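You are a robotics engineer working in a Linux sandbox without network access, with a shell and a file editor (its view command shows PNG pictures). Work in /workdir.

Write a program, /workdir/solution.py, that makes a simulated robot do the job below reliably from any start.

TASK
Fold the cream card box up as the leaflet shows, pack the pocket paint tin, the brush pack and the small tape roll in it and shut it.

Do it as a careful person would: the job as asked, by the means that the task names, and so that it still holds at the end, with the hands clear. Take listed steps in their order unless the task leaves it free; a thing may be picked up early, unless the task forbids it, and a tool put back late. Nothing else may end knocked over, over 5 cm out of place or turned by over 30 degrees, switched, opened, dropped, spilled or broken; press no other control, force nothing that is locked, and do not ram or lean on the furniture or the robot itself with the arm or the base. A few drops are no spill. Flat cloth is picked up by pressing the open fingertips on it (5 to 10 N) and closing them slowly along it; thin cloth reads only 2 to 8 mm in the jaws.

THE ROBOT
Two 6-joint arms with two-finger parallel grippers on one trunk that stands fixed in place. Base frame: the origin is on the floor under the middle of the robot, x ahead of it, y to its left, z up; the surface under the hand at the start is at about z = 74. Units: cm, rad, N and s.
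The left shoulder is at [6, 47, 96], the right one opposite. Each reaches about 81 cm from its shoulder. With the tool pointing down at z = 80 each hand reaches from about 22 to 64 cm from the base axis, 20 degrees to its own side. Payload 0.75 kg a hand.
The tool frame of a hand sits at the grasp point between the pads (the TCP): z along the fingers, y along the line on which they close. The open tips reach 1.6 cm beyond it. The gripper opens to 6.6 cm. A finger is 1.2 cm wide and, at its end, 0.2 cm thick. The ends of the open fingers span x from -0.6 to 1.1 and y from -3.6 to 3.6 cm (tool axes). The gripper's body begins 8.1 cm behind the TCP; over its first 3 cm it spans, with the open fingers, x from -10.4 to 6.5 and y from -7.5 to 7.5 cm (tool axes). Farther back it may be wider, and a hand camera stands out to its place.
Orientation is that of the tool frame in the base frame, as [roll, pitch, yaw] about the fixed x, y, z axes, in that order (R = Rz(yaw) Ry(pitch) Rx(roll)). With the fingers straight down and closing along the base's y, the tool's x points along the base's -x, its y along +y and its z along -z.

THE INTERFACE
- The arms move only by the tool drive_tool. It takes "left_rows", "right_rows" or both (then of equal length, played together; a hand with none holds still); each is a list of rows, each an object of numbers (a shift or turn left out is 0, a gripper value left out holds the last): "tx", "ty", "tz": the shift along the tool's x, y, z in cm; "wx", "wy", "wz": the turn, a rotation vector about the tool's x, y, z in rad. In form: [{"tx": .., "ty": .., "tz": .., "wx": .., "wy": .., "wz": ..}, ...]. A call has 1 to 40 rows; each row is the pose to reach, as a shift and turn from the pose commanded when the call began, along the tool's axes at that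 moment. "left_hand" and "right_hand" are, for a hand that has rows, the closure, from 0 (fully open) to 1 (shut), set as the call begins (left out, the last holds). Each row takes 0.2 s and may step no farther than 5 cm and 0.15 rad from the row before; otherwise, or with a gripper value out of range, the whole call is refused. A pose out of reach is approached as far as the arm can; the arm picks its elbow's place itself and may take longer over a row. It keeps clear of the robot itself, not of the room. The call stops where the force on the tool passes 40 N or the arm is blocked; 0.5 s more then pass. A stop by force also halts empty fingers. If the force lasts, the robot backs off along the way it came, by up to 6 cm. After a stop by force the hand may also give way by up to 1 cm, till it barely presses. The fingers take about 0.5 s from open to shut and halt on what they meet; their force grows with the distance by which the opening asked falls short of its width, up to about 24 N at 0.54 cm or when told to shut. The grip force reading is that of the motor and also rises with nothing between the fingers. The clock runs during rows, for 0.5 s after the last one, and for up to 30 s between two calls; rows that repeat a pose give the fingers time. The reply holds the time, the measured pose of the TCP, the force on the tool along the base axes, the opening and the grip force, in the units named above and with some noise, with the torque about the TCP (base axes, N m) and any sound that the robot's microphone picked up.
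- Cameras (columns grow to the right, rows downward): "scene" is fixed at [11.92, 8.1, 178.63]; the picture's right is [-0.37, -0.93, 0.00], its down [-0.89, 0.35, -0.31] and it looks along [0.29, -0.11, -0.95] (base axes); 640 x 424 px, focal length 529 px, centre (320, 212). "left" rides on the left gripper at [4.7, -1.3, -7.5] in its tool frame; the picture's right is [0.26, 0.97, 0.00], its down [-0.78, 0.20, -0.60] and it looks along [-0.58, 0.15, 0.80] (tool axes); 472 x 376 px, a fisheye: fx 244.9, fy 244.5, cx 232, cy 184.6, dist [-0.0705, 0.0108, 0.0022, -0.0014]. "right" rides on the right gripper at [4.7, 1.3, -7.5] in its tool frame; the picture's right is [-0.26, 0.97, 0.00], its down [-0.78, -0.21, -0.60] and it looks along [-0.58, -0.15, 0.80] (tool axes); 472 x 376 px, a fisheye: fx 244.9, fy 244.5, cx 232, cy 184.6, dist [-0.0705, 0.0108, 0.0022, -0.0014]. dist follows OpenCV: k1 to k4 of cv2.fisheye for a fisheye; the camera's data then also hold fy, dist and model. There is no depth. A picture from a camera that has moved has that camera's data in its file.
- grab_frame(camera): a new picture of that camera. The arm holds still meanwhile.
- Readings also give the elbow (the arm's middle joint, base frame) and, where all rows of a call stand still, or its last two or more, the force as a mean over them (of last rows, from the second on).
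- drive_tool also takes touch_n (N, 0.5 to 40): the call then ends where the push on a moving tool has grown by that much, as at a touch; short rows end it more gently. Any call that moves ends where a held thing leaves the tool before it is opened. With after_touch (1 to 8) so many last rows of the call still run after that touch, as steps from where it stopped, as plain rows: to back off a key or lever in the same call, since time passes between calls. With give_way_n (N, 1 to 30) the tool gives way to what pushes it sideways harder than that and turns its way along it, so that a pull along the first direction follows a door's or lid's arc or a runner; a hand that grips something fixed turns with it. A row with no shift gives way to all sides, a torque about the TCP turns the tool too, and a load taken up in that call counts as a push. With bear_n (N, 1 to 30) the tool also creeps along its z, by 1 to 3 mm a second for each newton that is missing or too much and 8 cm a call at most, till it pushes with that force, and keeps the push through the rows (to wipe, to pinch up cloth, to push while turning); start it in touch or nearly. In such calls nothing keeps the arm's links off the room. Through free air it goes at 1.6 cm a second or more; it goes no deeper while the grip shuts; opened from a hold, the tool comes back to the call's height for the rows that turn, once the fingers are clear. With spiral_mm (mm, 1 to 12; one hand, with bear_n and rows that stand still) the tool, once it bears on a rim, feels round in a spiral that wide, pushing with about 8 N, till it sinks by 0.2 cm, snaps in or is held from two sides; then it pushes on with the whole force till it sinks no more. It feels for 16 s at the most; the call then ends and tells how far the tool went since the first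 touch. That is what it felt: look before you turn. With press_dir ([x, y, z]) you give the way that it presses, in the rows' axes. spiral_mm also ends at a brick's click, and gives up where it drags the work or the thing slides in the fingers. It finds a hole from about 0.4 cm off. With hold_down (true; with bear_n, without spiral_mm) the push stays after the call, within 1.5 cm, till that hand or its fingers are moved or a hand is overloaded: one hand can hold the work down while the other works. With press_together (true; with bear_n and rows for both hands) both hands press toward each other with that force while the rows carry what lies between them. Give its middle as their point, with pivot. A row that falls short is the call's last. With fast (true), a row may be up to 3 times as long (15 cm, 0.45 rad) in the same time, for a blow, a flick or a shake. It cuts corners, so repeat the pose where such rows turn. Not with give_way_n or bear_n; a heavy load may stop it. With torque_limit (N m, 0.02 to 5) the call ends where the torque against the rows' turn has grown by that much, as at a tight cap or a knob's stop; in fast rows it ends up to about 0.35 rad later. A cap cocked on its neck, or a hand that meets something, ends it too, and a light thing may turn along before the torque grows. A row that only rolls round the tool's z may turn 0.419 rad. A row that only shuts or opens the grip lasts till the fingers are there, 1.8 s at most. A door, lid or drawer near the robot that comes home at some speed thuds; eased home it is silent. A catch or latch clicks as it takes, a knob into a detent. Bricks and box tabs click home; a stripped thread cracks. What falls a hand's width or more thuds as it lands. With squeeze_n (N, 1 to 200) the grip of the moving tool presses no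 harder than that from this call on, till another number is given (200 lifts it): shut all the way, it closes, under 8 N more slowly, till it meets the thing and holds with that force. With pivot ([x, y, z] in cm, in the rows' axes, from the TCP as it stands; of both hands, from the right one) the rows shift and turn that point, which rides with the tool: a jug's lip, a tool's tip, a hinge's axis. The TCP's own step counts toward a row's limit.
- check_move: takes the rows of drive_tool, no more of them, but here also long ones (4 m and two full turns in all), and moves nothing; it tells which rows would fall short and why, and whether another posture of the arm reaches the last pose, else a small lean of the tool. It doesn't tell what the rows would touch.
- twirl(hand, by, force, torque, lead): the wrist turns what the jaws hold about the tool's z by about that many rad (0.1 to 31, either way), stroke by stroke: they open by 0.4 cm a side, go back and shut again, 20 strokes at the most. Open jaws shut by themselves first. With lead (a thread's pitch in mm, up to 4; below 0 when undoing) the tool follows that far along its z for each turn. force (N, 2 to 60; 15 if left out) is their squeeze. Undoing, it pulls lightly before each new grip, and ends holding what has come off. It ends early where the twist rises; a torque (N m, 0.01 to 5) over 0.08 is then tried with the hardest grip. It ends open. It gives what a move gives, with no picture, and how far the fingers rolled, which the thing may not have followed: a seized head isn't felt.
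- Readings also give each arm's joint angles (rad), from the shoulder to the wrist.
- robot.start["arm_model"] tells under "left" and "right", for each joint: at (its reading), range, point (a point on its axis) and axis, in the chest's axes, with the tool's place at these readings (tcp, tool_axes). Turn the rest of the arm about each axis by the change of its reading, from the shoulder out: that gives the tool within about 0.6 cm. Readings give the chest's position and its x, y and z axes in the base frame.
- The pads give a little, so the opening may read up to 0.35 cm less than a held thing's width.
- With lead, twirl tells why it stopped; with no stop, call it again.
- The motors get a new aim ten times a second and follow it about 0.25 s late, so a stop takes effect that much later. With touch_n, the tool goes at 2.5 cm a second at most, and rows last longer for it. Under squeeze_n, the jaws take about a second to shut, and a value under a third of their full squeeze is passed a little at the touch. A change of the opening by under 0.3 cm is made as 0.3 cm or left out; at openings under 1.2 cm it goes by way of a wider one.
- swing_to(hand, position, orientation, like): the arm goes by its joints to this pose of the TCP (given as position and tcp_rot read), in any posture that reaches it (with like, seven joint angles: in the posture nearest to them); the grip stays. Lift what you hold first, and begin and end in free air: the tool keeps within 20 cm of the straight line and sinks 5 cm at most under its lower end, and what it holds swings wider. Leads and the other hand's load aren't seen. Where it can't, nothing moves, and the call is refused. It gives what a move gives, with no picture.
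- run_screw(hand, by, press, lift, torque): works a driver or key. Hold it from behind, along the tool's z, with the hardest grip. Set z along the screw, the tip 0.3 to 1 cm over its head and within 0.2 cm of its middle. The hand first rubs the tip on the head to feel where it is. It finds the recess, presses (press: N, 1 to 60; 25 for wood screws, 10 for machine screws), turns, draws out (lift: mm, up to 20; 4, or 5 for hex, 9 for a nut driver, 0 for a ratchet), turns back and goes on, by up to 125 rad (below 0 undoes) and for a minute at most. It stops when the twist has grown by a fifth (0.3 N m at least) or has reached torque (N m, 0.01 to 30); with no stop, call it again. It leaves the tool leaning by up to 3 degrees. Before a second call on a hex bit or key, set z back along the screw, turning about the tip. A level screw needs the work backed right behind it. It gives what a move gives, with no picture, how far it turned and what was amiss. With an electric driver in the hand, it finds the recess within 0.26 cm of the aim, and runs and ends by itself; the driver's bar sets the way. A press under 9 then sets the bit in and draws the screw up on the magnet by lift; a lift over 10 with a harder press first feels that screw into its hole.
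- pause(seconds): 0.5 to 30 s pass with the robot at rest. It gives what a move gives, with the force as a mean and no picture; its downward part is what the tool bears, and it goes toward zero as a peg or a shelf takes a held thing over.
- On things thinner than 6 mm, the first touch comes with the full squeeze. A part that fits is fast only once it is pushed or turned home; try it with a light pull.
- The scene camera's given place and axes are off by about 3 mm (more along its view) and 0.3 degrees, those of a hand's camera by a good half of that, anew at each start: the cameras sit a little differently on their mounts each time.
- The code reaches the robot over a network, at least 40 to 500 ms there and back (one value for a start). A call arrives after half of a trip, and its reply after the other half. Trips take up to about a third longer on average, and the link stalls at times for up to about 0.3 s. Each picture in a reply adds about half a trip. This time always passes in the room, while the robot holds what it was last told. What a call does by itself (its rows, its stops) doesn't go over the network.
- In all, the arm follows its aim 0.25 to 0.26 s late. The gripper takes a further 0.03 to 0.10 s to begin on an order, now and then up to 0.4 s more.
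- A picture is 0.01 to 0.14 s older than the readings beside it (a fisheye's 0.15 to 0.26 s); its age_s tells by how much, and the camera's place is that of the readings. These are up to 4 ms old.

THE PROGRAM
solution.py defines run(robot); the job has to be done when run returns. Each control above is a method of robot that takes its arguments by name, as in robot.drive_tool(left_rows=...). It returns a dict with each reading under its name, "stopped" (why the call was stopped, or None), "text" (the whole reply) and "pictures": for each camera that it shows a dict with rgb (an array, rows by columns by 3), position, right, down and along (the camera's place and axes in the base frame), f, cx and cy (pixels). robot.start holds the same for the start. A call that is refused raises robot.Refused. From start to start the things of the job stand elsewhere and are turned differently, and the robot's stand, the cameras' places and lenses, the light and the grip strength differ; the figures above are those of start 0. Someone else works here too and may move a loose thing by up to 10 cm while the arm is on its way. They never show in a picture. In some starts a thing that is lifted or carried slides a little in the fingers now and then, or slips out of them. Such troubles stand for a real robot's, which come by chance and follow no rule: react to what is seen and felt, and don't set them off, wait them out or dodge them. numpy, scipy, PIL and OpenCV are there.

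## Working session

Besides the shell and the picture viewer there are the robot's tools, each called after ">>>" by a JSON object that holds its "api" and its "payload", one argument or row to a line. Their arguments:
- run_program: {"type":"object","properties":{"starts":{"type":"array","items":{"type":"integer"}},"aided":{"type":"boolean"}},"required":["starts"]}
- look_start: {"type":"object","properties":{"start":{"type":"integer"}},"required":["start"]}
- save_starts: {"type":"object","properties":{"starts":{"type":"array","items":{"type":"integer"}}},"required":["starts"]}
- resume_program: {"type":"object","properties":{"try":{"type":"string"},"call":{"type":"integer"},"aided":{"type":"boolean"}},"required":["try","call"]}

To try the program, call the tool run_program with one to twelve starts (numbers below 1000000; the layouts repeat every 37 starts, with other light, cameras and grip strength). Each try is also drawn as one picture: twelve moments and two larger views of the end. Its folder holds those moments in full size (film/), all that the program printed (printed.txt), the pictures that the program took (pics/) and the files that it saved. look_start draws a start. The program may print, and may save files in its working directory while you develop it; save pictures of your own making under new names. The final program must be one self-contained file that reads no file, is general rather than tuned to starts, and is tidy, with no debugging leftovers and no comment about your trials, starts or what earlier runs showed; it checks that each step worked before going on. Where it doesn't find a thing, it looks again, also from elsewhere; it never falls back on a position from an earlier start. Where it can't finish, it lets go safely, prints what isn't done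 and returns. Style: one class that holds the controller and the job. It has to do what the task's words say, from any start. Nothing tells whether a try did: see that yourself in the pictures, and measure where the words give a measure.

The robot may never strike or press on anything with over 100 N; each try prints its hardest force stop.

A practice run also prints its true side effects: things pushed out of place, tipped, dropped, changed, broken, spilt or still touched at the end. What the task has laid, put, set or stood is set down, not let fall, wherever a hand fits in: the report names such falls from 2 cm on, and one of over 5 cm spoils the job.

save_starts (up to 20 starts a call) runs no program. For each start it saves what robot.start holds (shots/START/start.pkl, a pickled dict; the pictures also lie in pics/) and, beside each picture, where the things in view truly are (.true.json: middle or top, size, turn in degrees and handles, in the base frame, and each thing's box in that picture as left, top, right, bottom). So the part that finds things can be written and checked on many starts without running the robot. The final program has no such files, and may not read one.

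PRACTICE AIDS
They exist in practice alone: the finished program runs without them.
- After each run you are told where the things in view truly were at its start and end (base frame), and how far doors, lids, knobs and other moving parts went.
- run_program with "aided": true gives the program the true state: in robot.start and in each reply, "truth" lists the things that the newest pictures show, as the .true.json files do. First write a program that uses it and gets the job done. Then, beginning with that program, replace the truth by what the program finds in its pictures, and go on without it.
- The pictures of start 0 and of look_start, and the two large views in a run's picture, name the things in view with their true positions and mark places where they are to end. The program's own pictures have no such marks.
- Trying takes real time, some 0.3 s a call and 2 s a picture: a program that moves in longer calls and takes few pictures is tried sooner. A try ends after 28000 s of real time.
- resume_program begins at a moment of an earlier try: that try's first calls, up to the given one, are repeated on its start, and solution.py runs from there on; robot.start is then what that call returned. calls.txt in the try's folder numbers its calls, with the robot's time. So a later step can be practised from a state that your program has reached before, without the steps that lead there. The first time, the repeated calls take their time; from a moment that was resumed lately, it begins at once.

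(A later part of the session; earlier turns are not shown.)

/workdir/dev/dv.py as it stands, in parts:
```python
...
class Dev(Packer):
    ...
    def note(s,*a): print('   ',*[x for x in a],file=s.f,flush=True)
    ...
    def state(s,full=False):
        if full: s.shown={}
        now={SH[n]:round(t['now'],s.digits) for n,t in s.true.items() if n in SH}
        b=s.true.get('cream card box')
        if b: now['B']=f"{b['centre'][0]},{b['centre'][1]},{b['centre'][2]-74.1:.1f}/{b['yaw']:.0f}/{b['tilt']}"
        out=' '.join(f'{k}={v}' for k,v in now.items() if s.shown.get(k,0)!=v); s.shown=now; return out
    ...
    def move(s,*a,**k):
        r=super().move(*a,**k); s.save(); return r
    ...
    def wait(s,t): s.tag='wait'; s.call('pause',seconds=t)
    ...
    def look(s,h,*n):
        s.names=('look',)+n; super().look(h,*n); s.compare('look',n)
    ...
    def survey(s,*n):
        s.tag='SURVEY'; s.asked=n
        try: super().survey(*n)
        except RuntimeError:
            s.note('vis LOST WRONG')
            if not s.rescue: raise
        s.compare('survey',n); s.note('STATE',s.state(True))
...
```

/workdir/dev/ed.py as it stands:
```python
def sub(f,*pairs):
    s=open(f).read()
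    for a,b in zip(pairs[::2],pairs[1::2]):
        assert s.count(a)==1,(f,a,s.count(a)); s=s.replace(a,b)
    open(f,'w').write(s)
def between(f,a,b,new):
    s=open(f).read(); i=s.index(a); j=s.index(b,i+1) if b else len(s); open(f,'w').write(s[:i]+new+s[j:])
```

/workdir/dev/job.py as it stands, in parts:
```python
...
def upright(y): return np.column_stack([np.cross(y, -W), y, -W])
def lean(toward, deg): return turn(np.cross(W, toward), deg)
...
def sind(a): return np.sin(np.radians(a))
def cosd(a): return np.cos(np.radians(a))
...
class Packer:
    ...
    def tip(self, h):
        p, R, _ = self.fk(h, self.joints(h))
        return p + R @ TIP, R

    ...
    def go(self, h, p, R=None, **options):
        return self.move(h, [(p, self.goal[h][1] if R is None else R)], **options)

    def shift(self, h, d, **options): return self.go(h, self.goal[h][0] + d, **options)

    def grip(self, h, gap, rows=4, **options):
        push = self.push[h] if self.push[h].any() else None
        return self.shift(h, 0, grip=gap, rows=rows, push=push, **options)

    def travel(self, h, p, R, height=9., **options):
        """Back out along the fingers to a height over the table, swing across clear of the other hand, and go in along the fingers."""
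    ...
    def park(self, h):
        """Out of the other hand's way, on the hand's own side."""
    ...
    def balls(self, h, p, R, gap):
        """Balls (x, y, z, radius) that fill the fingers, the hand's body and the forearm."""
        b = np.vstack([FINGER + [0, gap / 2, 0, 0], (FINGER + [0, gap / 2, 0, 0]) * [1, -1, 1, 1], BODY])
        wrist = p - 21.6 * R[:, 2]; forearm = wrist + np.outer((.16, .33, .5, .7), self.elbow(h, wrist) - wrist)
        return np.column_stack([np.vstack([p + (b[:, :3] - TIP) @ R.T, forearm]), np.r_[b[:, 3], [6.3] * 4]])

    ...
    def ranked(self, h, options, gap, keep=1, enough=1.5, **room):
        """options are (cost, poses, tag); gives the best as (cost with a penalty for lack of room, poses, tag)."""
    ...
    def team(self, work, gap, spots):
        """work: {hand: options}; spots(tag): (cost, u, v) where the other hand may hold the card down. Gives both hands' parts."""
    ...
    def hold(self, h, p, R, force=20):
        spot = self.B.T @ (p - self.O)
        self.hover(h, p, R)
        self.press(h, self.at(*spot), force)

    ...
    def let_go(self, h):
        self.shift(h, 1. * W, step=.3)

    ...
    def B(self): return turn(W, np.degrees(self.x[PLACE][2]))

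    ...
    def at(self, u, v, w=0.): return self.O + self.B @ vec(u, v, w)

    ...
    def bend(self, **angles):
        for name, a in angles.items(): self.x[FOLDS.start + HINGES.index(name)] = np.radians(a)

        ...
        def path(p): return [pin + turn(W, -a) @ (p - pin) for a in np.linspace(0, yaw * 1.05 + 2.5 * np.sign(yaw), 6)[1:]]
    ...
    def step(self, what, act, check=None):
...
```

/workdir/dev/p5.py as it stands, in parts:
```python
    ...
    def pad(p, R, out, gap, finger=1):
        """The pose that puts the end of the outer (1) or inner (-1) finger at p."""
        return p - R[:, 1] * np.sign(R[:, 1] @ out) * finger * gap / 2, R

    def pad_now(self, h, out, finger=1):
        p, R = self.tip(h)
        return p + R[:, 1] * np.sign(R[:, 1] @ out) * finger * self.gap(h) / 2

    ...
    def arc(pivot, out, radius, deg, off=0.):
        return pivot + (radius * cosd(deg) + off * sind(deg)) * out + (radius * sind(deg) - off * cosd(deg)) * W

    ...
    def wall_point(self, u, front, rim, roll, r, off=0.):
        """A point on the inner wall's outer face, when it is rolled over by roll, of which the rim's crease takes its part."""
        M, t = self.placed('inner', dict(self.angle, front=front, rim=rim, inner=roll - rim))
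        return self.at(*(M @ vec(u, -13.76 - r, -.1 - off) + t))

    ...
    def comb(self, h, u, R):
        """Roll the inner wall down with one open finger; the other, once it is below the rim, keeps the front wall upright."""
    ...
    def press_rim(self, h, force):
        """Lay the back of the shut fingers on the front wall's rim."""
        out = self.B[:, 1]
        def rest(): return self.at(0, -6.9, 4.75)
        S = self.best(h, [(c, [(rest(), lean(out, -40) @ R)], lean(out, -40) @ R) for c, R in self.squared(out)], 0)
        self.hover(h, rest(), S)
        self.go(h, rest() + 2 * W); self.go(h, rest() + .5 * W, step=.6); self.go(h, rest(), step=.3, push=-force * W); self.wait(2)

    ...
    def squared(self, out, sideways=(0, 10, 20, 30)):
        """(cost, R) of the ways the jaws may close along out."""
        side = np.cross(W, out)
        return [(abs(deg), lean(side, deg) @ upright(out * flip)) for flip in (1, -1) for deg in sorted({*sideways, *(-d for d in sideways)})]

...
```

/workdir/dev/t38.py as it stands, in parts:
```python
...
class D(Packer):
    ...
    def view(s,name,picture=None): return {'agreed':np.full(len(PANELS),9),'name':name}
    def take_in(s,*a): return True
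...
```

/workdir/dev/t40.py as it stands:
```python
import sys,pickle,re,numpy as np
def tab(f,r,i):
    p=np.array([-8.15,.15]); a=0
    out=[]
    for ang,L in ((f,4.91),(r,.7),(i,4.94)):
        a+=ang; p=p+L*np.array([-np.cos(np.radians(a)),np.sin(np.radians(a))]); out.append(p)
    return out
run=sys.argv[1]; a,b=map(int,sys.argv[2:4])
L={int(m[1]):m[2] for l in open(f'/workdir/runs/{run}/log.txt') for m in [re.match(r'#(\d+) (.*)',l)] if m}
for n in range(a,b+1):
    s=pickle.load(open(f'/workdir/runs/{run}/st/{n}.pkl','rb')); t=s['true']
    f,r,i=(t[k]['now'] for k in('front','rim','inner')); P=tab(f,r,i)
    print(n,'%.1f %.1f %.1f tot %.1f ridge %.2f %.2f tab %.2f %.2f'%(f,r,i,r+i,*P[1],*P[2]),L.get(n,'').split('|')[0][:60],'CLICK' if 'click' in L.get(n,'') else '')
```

```bash
cd /workdir/dev; cat ed.py mk; python - <<'E'
from ed import sub, between
between('p5.py', "    def comb(self, h, u, R):", "    def press_rim(self, h, force):", '''    def comb(self, h, u, R):
        """Roll the inner wall down with one open finger; the other, once it is below the rim, keeps the front wall upright."""
        out, angle = -self.B[:, 1], self.angle
        first = angle['rim'] + angle['inner']
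        def stroke(front, roll, tilt, off=0.):
            roll = max(roll, first); r = np.interp(roll, (100, 140), (2.7, 3.4))
            p = self.wall_point(u, front, max(angle['rim'], np.interp(roll, (45, 110, 168), (10, 30, 50))), roll, r, off)
            clear = np.interp(p[2] - self.table - 4 * sind(tilt), (3.6, 4.4), (.15, .9))
            gap = 5.2 if front < 90 else np.clip((self.at(u, -8.3 - clear) - p) @ out / cosd(tilt), 1.5, 5.2)
            return self.pad(p, lean(out, tilt) @ R, out, gap, -1), gap, (out * (12 * -sind(front + roll) + 4 * cosd(front + roll)) + W * (12 * cosd(front + roll) + 4 * sind(front + roll))) / r
        def behind(front, gap, off=.15): return self.pad(self.arc(self.at(u, -8.15, .15), out, 3.9, front, off), lean(out, 28) @ R, out, gap)
        if first < 85:
            self.move(h, [self.pad(self.at(u, -16, 11.5), lean(out, 14) @ R, out, 5.2, -1)], step=2.)
            self.move(h, [stroke(angle['front'], 0, 14, off)[0] for off in (2.5, 1)], grip=5.2, step=1.5)
            self.move(h, [stroke(*mark, 14)[0] for mark in ((angle['front'], 0), (angle['front'] + 15, first + 15), (80, first + 20), (87, first + 25))], step=.8)
        else:
            p, S = behind(angle['front'], 6.6, .8)
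            self.move(h, [(p - 5 * S[:, 2], S), (p, S)], step=1.5, ease=2)
            self.move(h, [behind(a, 6.6) for a in np.linspace(angle['front'], 90, 4)], step=.6, push=-3 * out)
            for gap in (5.4, 4.3, 3.4): self.move(h, [behind(90, gap)], grip=gap, rows=4, push=-3 * out)
        for roll, tilt in ((97, 14), (110, 14), (122, 12), (134, 9), (145, 6), (156, 3), (168, 0)):
            pose, gap, push = stroke(90, roll, tilt)
            if roll > (first + 25 if first < 85 else max(first, 115)): self.move(h, [pose], grip=gap, rows=5, step=.5, push=push)

    def roll_in(self, h='right', other='left'):
        """Comb the inner wall down and pinch the double wall, while the other hand holds the base."""
        along, out = self.B[:, 0], -self.B[:, 1]
        def pinch(u, R): return self.at(u, -7.75, 1.3), R
        combs = [(c * .5 + abs(u), [(self.at(u, -15, 7), lean(out, 14) @ R, 5.2), (self.at(u, -6.5, 5), lean(out, 14) @ R, 5.2), (*pinch(u, R), 1.5)], (u, R))
                 for u in (0, -1.5, 1.5, -3, 3) for c, R in self.squared(out, (0, 8, 16, 24))]
        presses = [(a * .1 + b * .5 + abs(abs(w) - 6), [(p, S), (p - 5 * S[:, 2], S)], (w, S))
                   for w in (-7, -5.5, 5.5, 7) for a in (10, 20, 30, 40) for b in (0, 10, 20, 30) for flip in (1, -1)
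                   for p, S in [(self.at(w, -7.55, 5.3), lean(along * np.sign(w), a) @ lean(-out, b) @ upright(along * flip))]]
        work = [(cost + c * .6, poses, (*tag, *press)) for cost, poses, tag in self.ranked(h, combs, 5.2, keep=24)
                for c, _, press in self.ranked(other, presses, 0, enough=2, avoid=self.balls(h, *pinch(*tag), 1.5), panels=['near', 'far'])]
        _, (u, R, w, S), _, hold = self.team({h: work}, 5.2, self.base_spots)
        self.note('ridge', u, w, np.round(self.B.T @ S[:, 2], 2), np.round(self.B.T @ R[:, 2], 2))
        self.park(h); self.hold(other, *hold)
        self.travel(h, self.at(u, -10, 13.5), R, grip=6.6, squeeze_n=200)
        self.look(h)
        self.comb(h, u, R)
        self.go(h, *pinch(u, R), step=.4)
        self.grip(h, 0, rows=8, squeeze_n=200)
        self.note('pinch', self.gap(h))
        if not .5 < self.gap(h) < 2.2: raise InterruptedError('the double wall is not in the fingers')
        self.let_go(other)
        self.lock_tabs(h, other, self.at(w, (self.B.T @ (self.pad_now(h, out) - self.O))[1] + .6, 5.2), S)
        self.bend(**(dict(front=88, rim=88, inner=92) if 'click' in self.heard else dict(rim=30, inner=80)))
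        self.grip(h, 6.6, rows=6, squeeze_n=200)
        self.shift(h, 7 * W)

    def lock_tabs(self, h, other, ridge, S):
        """One hand presses the ridge till the tabs click; the other keeps the double wall shut, and draws the inner wall down by sliding along it."""
        out, low, self.heard = -self.B[:, 1], self.goal[h][0], ''
        def press(force):
            """The force is that of the reading, which must stay under the arm's limit."""
            for _ in range(3):
                missing = force - np.linalg.norm(self.last[other + '_force']) if self.push[other].any() else 8
                if abs(missing) < 2 or slipped(): break
                self.go(other, aim, push=(self.push[other][2] - min(missing, 8) * .9) * W, rows=4); self.wait(1)
            return 'click' in self.heard or slipped()
        def slipped(): return self.tip(other)[0][2] < ridge[2] - .9
        def loosen(rise): self.go(h, low + rise * W, grip=max(self.gap(h) + .45, 1.3), rows=6, squeeze_n=200); self.wait(1)
        loosen(0)
        for squeeze in (9, 12, 14, 14, 14):
            if not self.push[other].any():
                self.travel(other, ridge + 3 * W, S, grip=0); self.go(other, ridge + 1.3 * W, step=.6)
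                aim = ridge + out * ((ridge - self.tip(other)[0]) @ out) * .7
            for force in (28, 16):
                if press(force): break
                self.grip(h, 0, rows=8, squeeze_n=200)
                if self.gap(h) < .95: break
                loosen(0)
            if not press(34):
                loosen(1.5)
                self.grip(h, 0, rows=8, squeeze_n=squeeze)
                self.go(h, low - .3 * W, step=.12, push=-1.5 * squeeze * W)
                self.shift(h, 0, rows=2)
            loosen(0)
            if 'click' in self.heard: break
            if slipped():
                ridge = ridge - out * .35 * np.sign((self.tip(other)[0] - ridge) @ out)
                self.shift(other, -3 * S[:, 2], step=1.)
        if not slipped(): self.go(other, aim - .1 * W, push=-16 * W, rows=5); self.wait(2)
        self.go(other, ridge + 3 * W - 2 * out, step=.6)

''')
E
./mk; cat > ../solution.py <<'E'
import sys; sys.path.insert(0,'/workdir/dev')
from dv import *
def run(robot):
    c=Dev(robot,[('051_start5',540),('051_start5',601),('051_start5',629),('051_start7',524),('051_start10',595),('051_start10',644)]); c.digits=1
    c.step('roll',c.roll_in,lambda:c.survey('front','near','far'))
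    print(c.state(True))
E
grep -n "^ *540\|^540" ../runs/051_start5/calls.txt | head -2
```

```text
def sub(f,*pairs):
    s=open(f).read()
    for a,b in zip(pairs[::2],pairs[1::2]):
        assert s.count(a)==1,(f,a,s.count(a)); s=s.replace(a,b)
    open(f,'w').write(s)
def between(f,a,b,new):
    s=open(f).read(); i=s.index(a); j=s.index(b,i+1) if b else len(s); open(f,'w').write(s[:i]+new+s[j:])
#!/bin/bash
cd /workdir/dev; cat p1.py p2.py p3.py p4.py p5.py p6.py > job.py; python3 -c "import job"
540:540 1232.0 s grab_frame
```

>>> {"api": "resume_program", "payload": {
  "try": "051_start5",
  "call": 540,
  "aided": true
}}

```text
start 5: the program ran to its end; ended at 1402 s after 77 calls; force stops 0; side effects: none; picture: runs/052_start5/film.png
truly, at the start (base frame, cm): cream card box middle [45.4, 14.1, 74.1], turned 25.0 degrees; pocket paint tin middle [52.9, -9.8, 74.8], turned -68.0 degrees; cream card box inside top [45.3, 14.3, 74.3], turned 25.0 degrees; brush pack middle [35.3, -9.4, 74.8], turned 17.0 degrees; small tape roll middle [30.8, -16.9, 74.9], turned 177.0 degrees; cream card box left side middle [35.3, 9.4, 74.1], turned to 0.0 degrees (shut 90.0, open 0.0); cream card box left back ear middle [30.8, 19.0, 74.1], turned to 0.0 degrees (shut 90.0, open 0.0); cream card box back wall middle [40.9, 23.8, 74.1], turned to -0.0 degrees (shut 90.0, open 0.0); cream card box left front ear middle [39.8, -0.3, 74.1], turned to -0.0 degrees (shut 90.0, open 0.0); cream card box left lid wing middle [27.3, 28.9, 74.1], turned to 0.0 degrees (shut 90.0, open 0.0); cream card box front wall middle [49.8, 4.5, 74.1], turned to -0.0 degrees (shut 90.0, open 0.0); cream card box wall top middle [51.0, 2.0, 74.1], turned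 to -0.0 degrees (shut 90.0, open 0.0); cream card box lid middle [36.6, 32.9, 74.1], turned to 0.0 degrees (shut 90.0, open 0.0); cream card box inner wall middle [52.2, -0.5, 74.1], turned to 0.0 degrees (shut 90.0, open 0.0); cream card box right side middle [55.4, 18.8, 74.1], turned to 0.0 degrees (shut 90.0, open 0.0); cream card box right back ear middle [51.0, 28.4, 74.1], turned to 0.0 degrees (shut 90.0, open 0.0)
truly, at the end (base frame, cm): cream card box middle [38.2, 7.9, 74.2], turned 3.0 degrees; pocket paint tin middle [57.1, -13.8, 74.8], turned 179.0 degrees; cream card box inside top [38.2, 8.1, 74.3], turned 3.0 degrees; brush pack middle [40.1, -19.1, 74.8], turned 0.0 degrees; small tape roll middle [30.8, -16.9, 74.9], turned 177.0 degrees; cream card box wall top middle [38.6, 0.1, 79.0], turned to 93.2 degrees (shut 90.0, open 0.0); cream card box front wall middle [38.6, -0.3, 76.6], turned to 89.4 degrees (shut 90.0, open 0.0); cream card box left side middle [29.6, 7.4, 76.6], turned to 91.5 degrees (shut 90.0, open 0.0); cream card box inner wall middle [38.6, 0.4, 76.6], turned to 85.9 degrees (shut 90.0, open 0.0); cream card box left back ear middle [32.0, 15.2, 76.5], turned to 93.6 degrees (shut 90.0, open 0.0); cream card box right back ear middle [43.6, 15.8, 76.5], turned to 94.1 degrees (shut 90.0, open 0.0); cream card box right side middle [46.8, 8.4, 76.6], turned to 91.5 degrees (shut 90.0, open 0.0); cream card box back wall middle [37.6, 18.5, 74.1], turned to -0.0 degrees (shut 90.0, open 0.0); cream card box lid middle [37.1, 28.6, 74.1], turned to -0.0 degrees (shut 90.0, open 0.0); cream card box left lid wing middle [27.0, 28.4, 74.2], turned to 0.0 degrees (shut 90.0, open 0.0); cream card box right lid wing middle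 [47.1, 29.5, 74.2], turned to 0.0 degrees (shut 90.0, open 0.0)
truly, parts that move: cream card box left side turns from 90 (shut) to 0 (open) degrees: 0 at the start, 0 to 157.7 on the way, 91.5 at the end; cream card box left back ear turns from 90 (shut) to 0 (open) degrees: 0 at the start, -68.1 to 161.2 on the way, 93.6 at the end; cream card box back wall turns from 90 (shut) to 0 (open) degrees: -0 at the start, -1.3 to 0.2 on the way, -0 at the end; cream card box left front ear turns from 90 (shut) to 0 (open) degrees: -0 at the start, -68.2 to 148.3 on the way, 89.6 at the end; cream card box left lid wing turns from 90 (shut) to 0 (open) degrees: 0 at the start, 0 to 0 on the way, 0 at the end; cream card box front wall turns from 90 (shut) to 0 (open) degrees: -0 at the start, -0 to 92 on the way, 89.4 at the end; cream card box wall top turns from 90 (shut) to 0 (open) degrees: -0 at the start, -0.9 to 95 on the way, 93.2 at the end; cream card box lid turns from 90 (shut) to 0 (open) degrees: 0 at the start, -0.5 to 0.1 on the way, -0 at the end
('051_start5', 540)
N=91.5 nb=93.6 nf=89.6 fr=89.4 rim=93.2 in=85.9 F=91.5 fb=94.1 ff=89.6 B=38.2,7.9,0.1/3/0
```

```bash
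cd /workdir/dev; python t40.py 052_start5 561 605 | cut -c1-125
```

```text
561 87.7 7.9 131.6 tot 139.5 ridge -8.28 5.75 tab -4.92 2.13  r -2.9,-7.1,2.8 e0.2,-0.1,0.0 F-7,-9,4 g3.1  
562 89.8 8.1 138.2 tot 146.3 ridge -8.07 5.75 tab -5.32 1.65  r -2.9,-7.2,2.7 e0.2,0.0,0.2 F2,4,1 g2.4  
563 89.7 7.9 138.0 tot 145.9 ridge -8.08 5.75 tab -5.29 1.68  l -0.2,5.3,0.4 e-0.1,0.1,0.1 F-6,9,29 g0.0  
564 89.8 7.7 138.6 tot 146.3 ridge -8.08 5.75 tab -5.32 1.65  r -2.8,-7.2,2.7 e0.2,-0.0,0.2 F-7,-8,4 g2.4  
565 90.6 15.9 138.4 tot 154.3 ridge -7.90 5.73 tab -5.80 1.26  r -2.8,-7.5,2.7 e0.2,0.1,0.4 F-8,-6,4 g1.9  
566 90.6 16.8 137.8 tot 154.6 ridge -7.89 5.73 tab -5.82 1.24  r -2.7,-7.4,2.5 e0.3,0.4,1.2 F-6,-6,13 g1.9  
567 90.7 36.5 130.9 tot 167.4 ridge -7.67 5.62 tab -6.65 0.78  r -2.7,-7.7,2.4 e0.3,0.1,1.1 F-5,-7,13 g1.3  
568 90.7 52.7 124.9 tot 177.6 ridge -7.53 5.48 tab -7.38 0.54  l 0.1,5.2,1.4 e0.1,-0.1,0.1 F-0,1,-6 g0.0  
569 90.6 44.6 126.3 tot 170.9 ridge -7.60 5.55 tab -6.87 0.67  r -2.7,-7.3,2.0 e0.3,0.5,0.7 F3,2,5 g1.3  
570 90.6 45.9 125.6 tot 171.5 ridge -7.59 5.54 tab -6.91 0.65 wait  
571 90.6 47.0 125.1 tot 172.1 ridge -7.58 5.53 tab -6.95 0.63  l 5.8,-7.5,8.5 e0.3,-0.2,0.3 F-3,3,2 g0.0  
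572 90.6 47.1 125.0 tot 172.1 ridge -7.58 5.53 tab -6.95 0.63  l 5.7,-7.3,6.5 e0.2,-0.0,0.0 F2,-1,3 g0.0  
573 90.5 48.0 124.3 tot 172.3 ridge -7.58 5.52 tab -6.96 0.62  l 5.5,-7.3,5.4 e0.0,-0.0,0.2 F-1,1,17 g0.0  
574 90.5 49.4 123.7 tot 173.1 ridge -7.57 5.51 tab -7.02 0.60 wait  
575 90.5 50.7 123.0 tot 173.7 ridge -7.56 5.50 tab -7.06 0.58  l 5.5,-7.3,5.4 e0.0,-0.0,0.2 F-2,4,24 g0.0  
576 90.5 52.5 122.0 tot 174.5 ridge -7.55 5.48 tab -7.12 0.56 wait  
577 90.0 62.3 113.3 tot 175.6 ridge -7.53 5.39 tab -7.15 0.46  l 5.5,-7.3,5.3 e0.0,0.0,0.1 F3,-2,25 g0.0  
578 89.6 69.9 106.4 tot 176.3 ridge -7.53 5.31 tab -7.18 0.38 wait  
579 90.0 69.8 110.3 tot 180.1 ridge -7.49 5.30 tab -7.50 0.36  r -2.6,-7.5,1.8 e0.4,0.3,0.5 F5,5,6 g0.8  
580 90.0 69.1 110.9 tot 180.0 ridge -7.50 5.31 tab -7.50 0.37  l 4.6,-5.4,0.6 e-0.9,1.9,-4.6 F5,-4,8 g0.0  
581 90.0 68.9 111.1 tot 180.0 ridge -7.50 5.31 tab -7.50 0.37 wait  
582 90.0 56.2 116.6 tot 172.8 ridge -7.57 5.45 tab -6.95 0.55  r -2.7,-7.3,1.9 e0.3,0.5,0.6 F-8,-10,2 g1.3  
583 90.0 55.9 116.6 tot 172.5 ridge -7.57 5.45 tab -6.93 0.55 wait  
584 90.0 55.7 116.9 tot 172.6 ridge -7.57 5.45 tab -6.94 0.56  l 6.4,-5.5,7.3 e-0.0,0.4,-0.3 F2,-1,-4 g0.0  
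585 90.0 55.5 116.8 tot 172.3 ridge -7.57 5.46 tab -6.91 0.56  l 5.9,-7.7,8.3 e0.4,-0.0,0.1 F-9,11,2 g0.0  
586 90.0 55.5 116.8 tot 172.3 ridge -7.57 5.46 tab -6.91 0.56  l 5.7,-7.7,6.5 e0.2,-0.0,0.0 F1,-2,2 g0.0  
587 89.7 60.1 112.3 tot 172.4 ridge -7.57 5.41 tab -6.89 0.52  l 5.5,-7.7,5.5 e0.0,-0.0,0.3 F-8,11,17 g0.0  
588 89.6 63.4 109.7 tot 173.1 ridge -7.56 5.38 tab -6.93 0.48 wait  
589 89.4 70.6 103.5 tot 174.1 ridge -7.54 5.30 tab -6.98 0.39  l 5.5,-7.6,5.4 e0.0,0.0,0.2 F-5,8,24 g0.0  
590 89.4 70.7 103.5 tot 174.2 ridge -7.54 5.30 tab -6.99 0.39 wait  
591 89.4 70.7 103.4 tot 174.1 ridge -7.54 5.30 tab -6.98 0.39  l 5.6,-7.7,5.4 e0.1,-0.0,0.2 F-4,6,28 g0.0  
592 89.4 70.8 103.4 tot 174.2 ridge -7.54 5.30 tab -6.99 0.39 wait  
593 90.0 70.1 110.0 tot 180.1 ridge -7.49 5.30 tab -7.50 0.36  r -2.6,-7.4,1.6 e0.4,0.3,0.3 F7,11,5 g0.8  
594 90.0 70.3 109.9 tot 180.2 ridge -7.49 5.30 tab -7.51 0.36  l 5.6,-7.7,5.4 e0.1,-0.0,0.2 F6,-5,34 g0.0  
595 90.0 70.3 109.9 tot 180.2 ridge -7.49 5.30 tab -7.51 0.36 wait  
596 89.9 86.0 94.5 tot 180.5 ridge -7.46 5.11 tab -7.49 0.17  r -2.8,-7.5,3.0 e0.2,0.3,0.2 F-0,-1,-5 g1.3  CLICK
597 90.4 94.1 86.5 tot 180.6 ridge -7.42 5.00 tab -7.50 0.07 wait  
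598 89.9 94.6 85.9 tot 180.5 ridge -7.46 5.01 tab -7.50 0.07  r -2.8,-7.4,3.2 e0.2,0.3,0.4 F-3,-4,4 g0.9  
599 89.5 95.0 85.6 tot 180.6 ridge -7.50 5.00 tab -7.50 0.06  r -3.0,-7.4,0.8 e-0.0,0.3,-0.2 F5,8,17 g0.9  
600 89.6 95.0 85.6 tot 180.6 ridge -7.49 5.00 tab -7.50 0.06  r -3.1,-7.6,0.5 e-0.1,0.2,-0.5 F-7,-5,-1 g0.9  
601 89.6 95.0 85.5 tot 180.5 ridge -7.49 5.00 tab -7.50 0.06  r -2.6,-7.4,1.6 e0.4,0.3,0.3 F2,3,-5 g1.4  
602 89.6 95.0 85.5 tot 180.5 ridge -7.49 5.00 tab -7.50 0.06 wait  
603 89.5 95.0 85.5 tot 180.5 ridge -7.50 5.00 tab -7.50 0.06  l 5.6,-7.5,5.1 e0.1,0.1,0.0 F-8,8,24 g0.0  
604 89.5 95.0 85.4 tot 180.4 ridge -7.50 5.00 tab -7.49 0.06 wait  
605 89.4 93.2 85.9 tot 179.1 ridge -7.50 5.03 tab -7.37 0.09  l 5.6,-5.5,8.0 e0.1,0.1,-0.2 F9,-10,-3 g0.0  
```

>>> {"api": "resume_program", "payload": {
  "try": "051_start7",
  "call": 524,
  "aided": true
}}

```text
start 7: the program ran to its end; ended at 1545 s after 84 calls; force stops 0; side effects: none; picture: runs/053_start7/film.png
truly, at the start (base frame, cm): cream card box middle [40.8, 24.9, 74.1], turned -16.0 degrees; pocket paint tin middle [53.0, -7.5, 74.8], turned 91.0 degrees; cream card box inside top [40.9, 25.0, 74.3], turned -16.0 degrees; brush pack middle [33.8, 0.9, 74.8], turned -158.0 degrees; small tape roll middle [37.9, -9.1, 74.9], turned 159.0 degrees; cream card box left side middle [30.2, 27.9, 74.1], turned to 0.0 degrees (shut 90.0, open 0.0); cream card box left back ear middle [33.1, 38.1, 74.1], turned to 0.0 degrees (shut 90.0, open 0.0); cream card box back wall middle [43.8, 35.1, 74.1], turned to -0.0 degrees (shut 90.0, open 0.0); cream card box inner wall middle [36.4, 9.3, 74.1], turned to 0.0 degrees (shut 90.0, open 0.0); cream card box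 left front ear middle [27.2, 17.6, 74.1], turned to -0.0 degrees (shut 90.0, open 0.0); cream card box left lid wing middle [37.0, 47.9, 74.1], turned to 0.0 degrees (shut 90.0, open 0.0); cream card box front wall middle [37.9, 14.6, 74.1], turned to -0.0 degrees (shut 90.0, open 0.0); cream card box lid middle [46.6, 44.8, 74.1], turned to 0.0 degrees (shut 90.0, open 0.0); cream card box wall top middle [37.1, 12.0, 74.1], turned to -0.0 degrees (shut 90.0, open 0.0); cream card box right side middle [51.5, 21.8, 74.1], turned to 0.0 degrees (shut 90.0, open 0.0); cream card box right back ear middle [54.4, 31.9, 74.1], turned to 0.0 degrees (shut 90.0, open 0.0)
truly, at the end (base frame, cm): cream card box middle [37.4, 11.1, 74.2], turned -1.0 degrees; pocket paint tin middle [55.1, -10.5, 74.8], turned 0.0 degrees; cream card box inside top [37.4, 11.2, 74.3], turned -1.0 degrees; brush pack middle [26.8, -13.4, 74.8], turned -180.0 degrees; small tape roll middle [42.8, -12.9, 74.9], turned 165.0 degrees; cream card box wall top middle [37.3, 3.2, 79.0], turned to 92.1 degrees (shut 90.0, open 0.0); cream card box front wall middle [37.3, 2.9, 76.6], turned to 89.4 degrees (shut 90.0, open 0.0); cream card box left side middle [28.8, 11.1, 76.6], turned to 91.6 degrees (shut 90.0, open 0.0); cream card box inner wall middle [37.3, 3.6, 76.6], turned to 87.1 degrees (shut 90.0, open 0.0); cream card box left back ear middle [31.6, 18.6, 76.5], turned to 97.1 degrees (shut 90.0, open 0.0); cream card box right back ear middle [43.3, 18.6, 76.5], turned to 94.2 degrees (shut 90.0, open 0.0); cream card box right side middle [46.0, 11.0, 76.6], turned to 91.6 degrees (shut 90.0, open 0.0); cream card box back wall middle [37.5, 21.7, 74.1], turned to -0.0 degrees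 (shut 90.0, open 0.0); cream card box lid middle [37.6, 31.8, 74.1], turned to 0.0 degrees (shut 90.0, open 0.0); cream card box left lid wing middle [27.5, 32.2, 74.2], turned to 0.0 degrees (shut 90.0, open 0.0); cream card box right lid wing middle [47.7, 32.0, 74.2], turned to 0.1 degrees (shut 90.0, open 0.0)
truly, parts that move: cream card box left side turns from 90 (shut) to 0 (open) degrees: 0 at the start, 0 to 159.9 on the way, 91.6 at the end; cream card box left back ear turns from 90 (shut) to 0 (open) degrees: 0 at the start, -75.2 to 166.9 on the way, 97.1 at the end; cream card box back wall turns from 90 (shut) to 0 (open) degrees: -0 at the start, -2.1 to 0.4 on the way, -0 at the end; cream card box inner wall turns from 90 (shut) to 0 (open) degrees: 0 at the start, 0 to 140.9 on the way, 87.1 at the end; cream card box left front ear turns from 90 (shut) to 0 (open) degrees: -0 at the start, -75.3 to 141.4 on the way, 89.6 at the end; cream card box left lid wing turns from 90 (shut) to 0 (open) degrees: 0 at the start, 0 to 0 on the way, 0 at the end; cream card box front wall turns from 90 (shut) to 0 (open) degrees: -0 at the start, -0 to 91.1 on the way, 89.4 at the end; cream card box lid turns from 90 (shut) to 0 (open) degrees: 0 at the start, -1.1 to 0.5 on the way, 0 at the end
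('051_start7', 524)
N=91.6 nb=97.1 in=87.1 nf=89.6 fr=89.4 rim=92.1 F=91.6 fb=94.2 ff=89.6 B=37.4,11.1,0.1/-1/0
```

>>> {"api": "resume_program", "payload": {
  "try": "051_start10",
  "call": 644,
  "aided": true
}}

```text
start 10: the program ran to its end; ended at 1481 s after 59 calls; force stops 0; side effects: none; picture: runs/054_start10/film.png
truly, at the start (base frame, cm): cream card box middle [44.5, 18.7, 74.1], turned -6.0 degrees; pocket paint tin middle [59.6, -8.5, 74.8], turned -31.0 degrees; cream card box inside top [44.6, 18.9, 74.3], turned -6.0 degrees; brush pack middle [49.6, -9.4, 74.8], turned 98.0 degrees; small tape roll middle [61.6, -18.3, 74.9], turned 123.0 degrees; cream card box inner wall middle [42.9, 2.6, 74.1], turned to 0.0 degrees (shut 90.0, open 0.0); cream card box wall top middle [43.2, 5.3, 74.1], turned to -0.0 degrees (shut 90.0, open 0.0); cream card box left front ear middle [32.4, 9.1, 74.1], turned to -0.0 degrees (shut 90.0, open 0.0); cream card box left side middle [33.5, 19.8, 74.1], turned to 0.0 degrees (shut 90.0, open 0.0); cream card box front wall middle [43.5, 8.1, 74.1], turned to -0.0 degrees (shut 90.0, open 0.0); cream card box left back ear middle [34.6, 30.3, 74.1], turned to 0.0 degrees (shut 90.0, open 0.0); cream card box right front ear middle [54.5, 6.9, 74.1], turned to -0.0 degrees (shut 90.0, open 0.0); cream card box back wall middle [45.6, 29.3, 74.1], turned to -0.0 degrees (shut 90.0, open 0.0); cream card box right side middle [55.6, 17.6, 74.1], turned to 0.0 degrees (shut 90.0, open 0.0); cream card box left lid wing middle [36.6, 40.6, 74.1], turned to 0.0 degrees (shut 90.0, open 0.0); cream card box right back ear middle [56.6, 28.1, 74.1], turned to 0.0 degrees (shut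 90.0, open 0.0)
truly, at the end (base frame, cm): cream card box middle [39.2, 5.7, 74.2], turned 1.0 degrees; pocket paint tin middle [53.5, -18.2, 74.8], turned 1.0 degrees; cream card box inside top [39.2, 5.8, 74.3], turned 1.0 degrees; brush pack middle [41.8, -19.9, 74.8], turned 180.0 degrees; small tape roll middle [61.6, -18.3, 74.9], turned 123.0 degrees; cream card box wall top middle [39.4, -2.2, 79.0], turned to 92.4 degrees (shut 90.0, open 0.0); cream card box left side middle [30.6, 5.5, 76.6], turned to 91.5 degrees (shut 90.0, open 0.0); cream card box front wall middle [39.4, -2.5, 76.6], turned to 89.4 degrees (shut 90.0, open 0.0); cream card box inner wall middle [39.3, -1.8, 76.6], turned to 86.8 degrees (shut 90.0, open 0.0); cream card box left back ear middle [33.3, 13.3, 76.5], turned to 92.8 degrees (shut 90.0, open 0.0); cream card box right side middle [47.8, 5.8, 76.6], turned to 91.6 degrees (shut 90.0, open 0.0); cream card box right back ear middle [44.9, 13.9, 76.5], turned to 83.6 degrees (shut 90.0, open 0.0); cream card box back wall middle [39.1, 16.3, 74.2], turned to 0.0 degrees (shut 90.0, open 0.0); cream card box lid middle [38.9, 26.4, 74.2], turned to -0.0 degrees (shut 90.0, open 0.0); cream card box left lid wing middle [28.8, 26.5, 74.2], turned to 0.0 degrees (shut 90.0, open 0.0); cream card box right lid wing middle [49.0, 26.9, 74.2], turned to 0.1 degrees (shut 90.0, open 0.0)
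truly, parts that move: cream card box inner wall turns from 90 (shut) to 0 (open) degrees: 0 at the start, 0 to 141.1 on the way, 86.8 at the end; cream card box wall top turns from 90 (shut) to 0 (open) degrees: -0 at the start, -0.8 to 94 on the way, 92.4 at the end; cream card box left front ear turns from 90 (shut) to 0 (open) degrees: -0 at the start, -75.8 to 148.3 on the way, 89.6 at the end; cream card box left side turns from 90 (shut) to 0 (open) degrees: 0 at the start, 0 to 160 on the way, 91.5 at the end; cream card box front wall turns from 90 (shut) to 0 (open) degrees: -0 at the start, -0 to 91.9 on the way, 89.4 at the end; cream card box left back ear turns from 90 (shut) to 0 (open) degrees: 0 at the start, -75.7 to 160.4 on the way, 92.8 at the end; cream card box right front ear turns from 90 (shut) to 0 (open) degrees: -0 at the start, -58.3 to 147.5 on the way, 89.6 at the end; cream card box back wall turns from 90 (shut) to 0 (open) degrees: -0 at the start, -1.3 to 0.1 on the way, 0 at the end
('051_start10', 644)
in=86.8 rim=92.4 nf=89.6 N=91.5 fr=89.4 nb=92.8 ff=89.6 F=91.6 fb=83.6 fw=0.1 B=39.2,5.7,0.1/1/0
```

```bash
cd /workdir/dev; python t40.py 053_start7 548 592 | cut -c1-125; echo; python t40.py 054_start10 655 690 | cut -c1-125; grep -n "vis look\|ridge" ../runs/05[234]*/log.txt | cut -c1-120
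```

```text
548 90.7 50.5 125.5 tot 176.0 ridge -7.54 5.50 tab -7.26 0.57  l -0.1,5.2,1.2 e-0.1,0.0,-0.1 F-1,2,-6 g0.0  
549 90.5 46.4 124.4 tot 170.8 ridge -7.60 5.54 tab -6.85 0.65  r -3.0,-7.7,1.3 e0.0,0.1,0.0 F3,4,2 g1.5  
550 90.6 46.3 125.4 tot 171.7 ridge -7.59 5.54 tab -6.93 0.64 wait  
551 90.5 46.8 125.1 tot 171.9 ridge -7.59 5.53 tab -6.94 0.64  l 5.3,-7.2,7.7 e-0.2,0.3,-0.5 F-12,10,1 g0.0  
552 90.5 46.8 125.1 tot 171.9 ridge -7.59 5.53 tab -6.94 0.64  l 5.5,-7.4,6.2 e0.0,0.1,-0.3 F-5,5,2 g0.0  
553 90.5 46.9 125.0 tot 171.9 ridge -7.59 5.53 tab -6.94 0.64  l 5.3,-6.9,3.7 e-0.2,0.6,-1.5 F2,-1,3 g0.0  
554 90.5 46.9 125.0 tot 171.9 ridge -7.59 5.53 tab -6.94 0.64 wait  
555 90.1 40.9 124.7 tot 165.6 ridge -7.68 5.59 tab -6.46 0.80  r -3.0,-7.7,1.4 e0.0,0.0,0.1 F-2,-3,-0 g1.9  
556 90.1 40.6 124.8 tot 165.4 ridge -7.68 5.59 tab -6.45 0.81 wait  
557 90.1 40.5 124.9 tot 165.4 ridge -7.69 5.59 tab -6.45 0.81  l 6.5,-6.3,7.4 e0.0,0.2,-0.4 F-2,2,-5 g0.0  
558 90.1 40.4 124.9 tot 165.3 ridge -7.69 5.59 tab -6.44 0.81  l 5.7,-7.7,7.8 e0.2,0.1,-0.4 F5,-4,3 g0.0  
559 90.1 40.3 125.0 tot 165.3 ridge -7.69 5.59 tab -6.44 0.81  l 5.6,-7.9,6.4 e0.1,-0.0,-0.1 F3,-3,3 g0.0  
560 89.9 40.3 123.2 tot 163.5 ridge -7.71 5.59 tab -6.30 0.86  l 5.4,-7.8,5.5 e-0.1,-0.0,0.3 F-3,4,17 g0.0  
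561 89.8 40.3 122.8 tot 163.1 ridge -7.72 5.60 tab -6.26 0.87 wait  
562 89.4 46.5 116.9 tot 163.4 ridge -7.70 5.55 tab -6.24 0.83  l 5.5,-7.9,5.4 e-0.0,-0.1,0.2 F8,-6,29 g0.0  
563 89.2 50.3 113.6 tot 163.9 ridge -7.69 5.51 tab -6.25 0.79 wait  
564 90.5 59.6 119.8 tot 179.4 ridge -7.50 5.41 tab -7.49 0.47  r -2.7,-7.7,1.9 e0.3,0.1,0.6 F1,-1,10 g0.8  
565 90.5 60.5 119.0 tot 179.5 ridge -7.49 5.40 tab -7.49 0.46  l 5.6,-7.7,5.3 e0.1,0.1,0.1 F0,3,33 g0.0  
566 90.4 61.9 117.7 tot 179.6 ridge -7.50 5.39 tab -7.50 0.45 wait  
567 89.4 71.3 102.7 tot 174.0 ridge -7.54 5.29 tab -6.97 0.38  r -3.1,-7.8,2.4 e-0.1,-0.0,-0.4 F7,11,-6 g1.4  
568 89.3 71.5 102.2 tot 173.7 ridge -7.55 5.29 tab -6.95 0.39 wait  
569 89.4 71.1 102.7 tot 173.8 ridge -7.54 5.29 tab -6.96 0.39  r -3.0,-7.7,2.5 e-0.0,0.0,-0.3 F6,13,-1 g1.2  
570 89.4 71.0 103.2 tot 174.2 ridge -7.54 5.29 tab -6.99 0.39  r -3.0,-7.7,0.9 e-0.0,0.1,-0.1 F6,11,21 g1.3  
571 89.4 70.7 103.7 tot 174.4 ridge -7.54 5.30 tab -7.01 0.39  r -3.1,-7.7,0.7 e-0.1,0.1,-0.3 F-6,-11,1 g1.3  
572 89.4 71.1 103.3 tot 174.4 ridge -7.54 5.29 tab -7.01 0.38  r -3.1,-7.8,1.1 e-0.1,-0.1,-0.2 F4,7,-5 g1.7  
573 89.3 71.3 102.9 tot 174.2 ridge -7.55 5.29 tab -6.99 0.38 wait  
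574 89.3 71.3 102.7 tot 174.0 ridge -7.55 5.29 tab -6.97 0.39  l 5.6,-7.7,5.2 e0.1,0.1,0.0 F-6,7,26 g0.0  
575 89.3 71.4 102.5 tot 173.9 ridge -7.55 5.29 tab -6.96 0.39 wait  
576 90.0 69.6 110.5 tot 180.1 ridge -7.49 5.30 tab -7.50 0.36  r -3.1,-7.9,1.3 e-0.1,-0.2,-0.0 F-2,-4,-1 g0.8  
577 90.0 69.6 110.5 tot 180.1 ridge -7.49 5.30 tab -7.50 0.36  l 5.6,-7.7,5.3 e0.1,0.1,0.1 F-2,5,34 g0.0  
578 90.0 69.6 110.5 tot 180.1 ridge -7.49 5.30 tab -7.50 0.36 wait  
579 89.7 70.1 107.6 tot 177.7 ridge -7.52 5.30 tab -7.29 0.37  r -3.0,-7.8,2.5 e-0.0,-0.0,-0.3 F4,6,-6 g1.4  
580 89.7 70.2 107.4 tot 177.6 ridge -7.52 5.30 tab -7.29 0.37 wait  
581 89.8 69.9 108.0 tot 177.9 ridge -7.51 5.30 tab -7.31 0.37  r -3.0,-7.7,2.6 e0.0,0.0,-0.2 F8,12,0 g1.0  
582 89.8 69.8 108.4 tot 178.2 ridge -7.51 5.30 tab -7.34 0.37  r -3.2,-7.9,0.6 e-0.2,-0.1,-0.4 F1,4,23 g1.0  
583 89.8 69.7 108.7 tot 178.4 ridge -7.51 5.31 tab -7.36 0.37  r -3.2,-7.9,0.6 e-0.2,-0.1,-0.4 F-4,-6,3 g1.0  
584 89.8 69.6 108.8 tot 178.4 ridge -7.51 5.31 tab -7.36 0.37  r -3.0,-7.8,1.1 e0.0,-0.0,-0.2 F-2,-1,-4 g1.5  
585 89.8 69.6 108.8 tot 178.4 ridge -7.51 5.31 tab -7.36 0.37 wait  
586 89.8 69.6 108.8 tot 178.4 ridge -7.51 5.31 tab -7.36 0.37  l 5.7,-7.5,5.1 e0.2,0.3,-0.1 F7,-3,29 g0.0  
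587 89.8 69.6 108.8 tot 178.4 ridge -7.51 5.31 tab -7.36 0.37 wait  
588 90.0 69.9 110.2 tot 180.1 ridge -7.49 5.30 tab -7.50 0.36  r -2.8,-7.7,1.5 e0.2,0.1,0.2 F8,13,-1 g0.9  
589 90.0 70.2 109.9 tot 180.1 ridge -7.49 5.30 tab -7.50 0.36  l 5.7,-7.5,5.1 e0.2,0.3,-0.1 F-2,4,33 g0.0  
590 90.0 70.2 109.9 tot 180.1 ridge -7.49 5.30 tab -7.50 0.36 wait  
591 90.0 70.6 109.5 tot 180.1 ridge -7.49 5.29 tab -7.50 0.35  l 5.7,-7.5,5.0 e0.2,0.3,-0.2 F7,-5,38 g0.0  
592 89.9 72.0 108.2 tot 180.2 ridge -7.49 5.28 tab -7.50 0.34 wait  

655 51.7 31.1 81.7 tot 112.8 ridge -11.28 4.70 tab -6.52 6.02  pic right  
656 51.7 31.1 81.7 tot 112.8 ridge -11.28 4.70 tab -6.52 6.02  r 3.1,-8.4,4.2 e0.1,-0.1,0.0 F-7,-7,2 g6.6  
657 87.9 31.1 81.7 tot 112.8 ridge -7.99 5.67 tab -3.37 3.92  r 3.1,-5.5,5.5 e0.1,-0.1,-0.1 F-8,-11,1 g6.6  
658 90.5 31.1 81.7 tot 112.8 ridge -7.74 5.66 tab -3.20 3.70  r 3.2,-5.8,5.4 e0.2,0.1,0.1 F7,5,-4 g5.5  
659 90.3 31.1 81.7 tot 112.8 ridge -7.76 5.66 tab -3.22 3.72  r 3.3,-6.2,5.3 e0.3,0.2,0.2 F10,8,-4 g4.4  
660 90.1 31.1 81.7 tot 112.8 ridge -7.78 5.66 tab -3.23 3.74  r 3.3,-6.6,5.1 e0.3,0.2,0.3 F8,7,-4 g3.4  
661 79.8 36.1 92.8 tot 128.9 ridge -8.71 5.61 tab -4.38 3.24  r 3.2,-7.1,3.6 e0.2,-0.3,-0.3 F-9,-9,6 g3.4  
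662 82.9 30.9 103.0 tot 133.9 ridge -8.47 5.66 tab -4.52 2.70  r 3.2,-6.9,3.2 e0.2,-0.1,0.0 F-7,-8,6 g3.2  
663 88.0 40.6 112.7 tot 153.3 ridge -7.88 5.60 tab -5.51 1.27  r 3.2,-7.3,2.3 e0.2,-0.3,-0.5 F-4,-3,1 g2.9  
664 87.3 40.5 109.2 tot 149.7 ridge -7.95 5.61 tab -5.26 1.46  l 0.1,5.6,0.4 e0.1,0.1,0.1 F-4,7,28 g0.0  
665 86.6 40.8 106.1 tot 146.9 ridge -8.02 5.61 tab -5.08 1.64  r 3.0,-7.3,2.5 e0.1,-0.3,-0.3 F13,14,-3 g2.9  
666 88.7 42.4 115.3 tot 157.7 ridge -7.80 5.59 tab -5.82 1.06  r 3.1,-7.6,2.2 e0.2,-0.3,-0.3 F-11,-10,2 g2.4  
667 90.1 45.1 122.4 tot 167.5 ridge -7.64 5.55 tab -6.58 0.73  r 3.1,-7.7,2.1 e0.1,-0.2,-0.1 F-11,-10,2 g1.8  
668 89.8 45.3 120.3 tot 165.6 ridge -7.67 5.55 tab -6.43 0.77  r 3.2,-7.5,1.7 e0.2,0.2,0.4 F-3,-2,5 g1.8  
669 90.6 58.2 121.1 tot 179.3 ridge -7.50 5.42 tab -7.49 0.48  r 3.3,-7.8,1.5 e0.3,-0.1,0.2 F-7,-10,5 g0.8  
670 90.5 58.9 120.5 tot 179.4 ridge -7.50 5.42 tab -7.50 0.48  l 0.1,5.4,1.0 e0.1,-0.0,-0.3 F-2,2,-6 g0.0  
671 90.5 50.4 123.3 tot 173.7 ridge -7.56 5.50 tab -7.06 0.59  r 3.2,-7.6,1.5 e0.2,0.1,0.2 F-10,-12,2 g1.2  
672 90.5 50.5 123.3 tot 173.8 ridge -7.56 5.50 tab -7.07 0.58 wait  
673 90.5 50.6 123.2 tot 173.8 ridge -7.56 5.50 tab -7.07 0.58  l -5.5,-7.7,8.4 e0.0,-0.1,0.2 F-4,11,3 g0.0  
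674 90.5 50.7 123.1 tot 173.8 ridge -7.56 5.50 tab -7.07 0.58  l -5.3,-7.8,6.8 e0.2,-0.2,0.3 F-0,-3,4 g0.0  
675 90.4 53.3 121.0 tot 174.3 ridge -7.55 5.47 tab -7.10 0.56  l -5.3,-7.7,5.9 e0.2,-0.2,0.7 F-2,-1,17 g0.0  
676 90.3 56.6 118.5 tot 175.1 ridge -7.54 5.44 tab -7.14 0.52 wait  
677 89.8 67.3 109.1 tot 176.4 ridge -7.52 5.33 tab -7.19 0.40  l -5.3,-7.6,5.7 e0.2,-0.1,0.5 F-1,-0,24 g0.0  
678 89.7 69.9 106.7 tot 176.6 ridge -7.52 5.30 tab -7.20 0.37 wait  
679 90.0 70.3 109.8 tot 180.1 ridge -7.49 5.30 tab -7.50 0.36  r 3.3,-7.6,1.4 e0.3,0.1,0.1 F-7,-9,2 g0.8  
680 90.0 70.4 109.7 tot 180.1 ridge -7.49 5.29 tab -7.50 0.35  l -5.3,-7.5,5.7 e0.2,-0.1,0.5 F-1,-7,34 g0.0  
681 90.0 70.8 109.3 tot 180.1 ridge -7.49 5.29 tab -7.50 0.35 wait  
682 90.5 90.9 89.6 tot 180.5 ridge -7.41 5.04 tab -7.49 0.10  r 3.2,-7.6,2.8 e0.2,0.2,0.0 F-2,-2,-5 g1.3  CLICK
683 90.5 93.8 86.7 tot 180.5 ridge -7.41 5.01 tab -7.50 0.07 wait  
684 90.5 93.9 86.6 tot 180.5 ridge -7.41 5.01 tab -7.50 0.07  r 3.2,-7.6,3.0 e0.2,0.2,0.2 F-10,-10,-0 g0.9  
685 90.5 94.0 86.6 tot 180.6 ridge -7.41 5.00 tab -7.50 0.07  r 2.7,-7.6,0.2 e-0.3,0.1,-0.8 F0,1,12 g0.9  
686 90.4 94.0 86.6 tot 180.6 ridge -7.42 5.01 tab -7.50 0.07  r 2.7,-7.8,0.5 e-0.3,-0.0,-0.5 F-8,-6,-10 g0.9  
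687 90.5 94.0 86.5 tot 180.5 ridge -7.41 5.00 tab -7.50 0.07  r 3.4,-7.7,1.6 e0.4,0.1,0.3 F5,7,-4 g1.4  
688 90.5 94.0 86.5 tot 180.5 ridge -7.41 5.00 tab -7.50 0.07 wait  
689 90.4 94.0 86.5 tot 180.5 ridge -7.42 5.01 tab -7.50 0.07  l -5.3,-7.4,5.4 e0.2,0.1,0.3 F-1,-2,26 g0.0  
690 90.4 94.0 86.5 tot 180.5 ridge -7.42 5.01 tab -7.50 0.07 wait  
../runs/052_start5/log.txt:3:    ridge -3 5.5 [-0.3  -0.5  -0.81] [ 0.14  0.   -0.99]
../runs/052_start5/log.txt:8:    vis look [-0.2 -0.1  0.1] 
../runs/052_start5/log.txt:18:    vis look [-0.1  0.2  0.8] 
../runs/053_start7/log.txt:3:    ridge -3 5.5 [-0.32 -0.34 -0.88] [ 0.14  0.   -0.99]
../runs/053_start7/log.txt:8:    vis look [ 0.2 -0.6 -1. ] 
../runs/053_start7/log.txt:18:    vis look [ 0.2 -0.3 -0.6] 
../runs/054_start10/log.txt:3:    ridge 3 -5.5 [ 0.49 -0.17 -0.85] [ 0.  0. -1.]
../runs/054_start10/log.txt:8:    vis look [-0.6 -0.2 -0.2] in=82-18 WRONG
../runs/054_start10/log.txt:18:    vis look [-0.6 -0.1  0.4] 
```

```bash
cd /workdir/dev; python - <<'E'
from ed import sub, between
between('p5.py', "    def lock_tabs(self, h, other, ridge, S):", "    def press_rim(self, h, force):", '''    def lock_tabs(self, h, other, u, S):
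        """One hand presses the ridge till the tabs click; the other keeps the double wall shut, and draws the inner wall down as it lets go."""
        out, low, self.heard = -self.B[:, 1], self.goal[h][0], ''
        def press(force):
            """The force is that of the reading, which must stay under the arm's limit."""
            for _ in range(4):
                missing = force - np.linalg.norm(self.last[other + '_force']) if self.push[other].any() else 8
                if abs(missing) < 2 or slipped() or 'click' in self.heard: break
                self.go(other, aim, push=(self.push[other][2] - min(missing, 9) * .8) * W, rows=4); self.wait(1)
            return 'click' in self.heard or slipped()
        def slipped(): return self.tip(other)[0][2] < ridge[2] - .9
        def loosen(): self.go(h, low + 1.1 * W, grip=max(self.gap(h) + .45, 1.3), rows=6, squeeze_n=200)
        self.bend(front=90, rim=50, inner=125)
        self.travel(other, self.at(u, -7.8, 5.2) - 7 * S[:, 2], S, grip=4); self.wait(.5)
        self.take_in(self.view(other), (), (.35, .35, .02))
        ridge = self.at(u, -7.8, 5.2)
        for _ in range(6):
            if not self.push[other].any():
                self.go(other, ridge + 3 * W, grip=0, rows=3); self.go(other, ridge + 1.3 * W, step=.6)
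                aim = ridge + out * ((ridge - self.tip(other)[0]) @ out) * .7
            for force in (27, 15):
                loosen()
                if press(force): break
                self.grip(h, 0, rows=8, squeeze_n=200)
                if self.gap(h) < .95: break
            if not press(34):
                self.shift(h, 0, push=-20 * W, rows=4); self.wait(2)
                self.go(h, low - .3 * W + .3 * out, grip=1.4, push=7 * out - 8 * W, rows=10); self.wait(1)
            if 'click' in self.heard: break
            if slipped():
                ridge = ridge - out * .3 * np.sign((self.tip(other)[0] - ridge) @ out)
                self.shift(other, -3 * S[:, 2], step=1.)
        loosen()
        if not slipped(): self.go(other, aim - .1 * W, push=-16 * W, rows=5); self.wait(2)
        self.go(other, ridge + 3 * W - 2 * out, step=.6)

''')
sub('p5.py',"self.lock_tabs(h, other, self.at(w, (self.B.T @ (self.pad_now(h, out) - self.O))[1] + .6, 5.2), S)","self.lock_tabs(h, other, w, S)")
E
./mk
```

```text
(no output)
```

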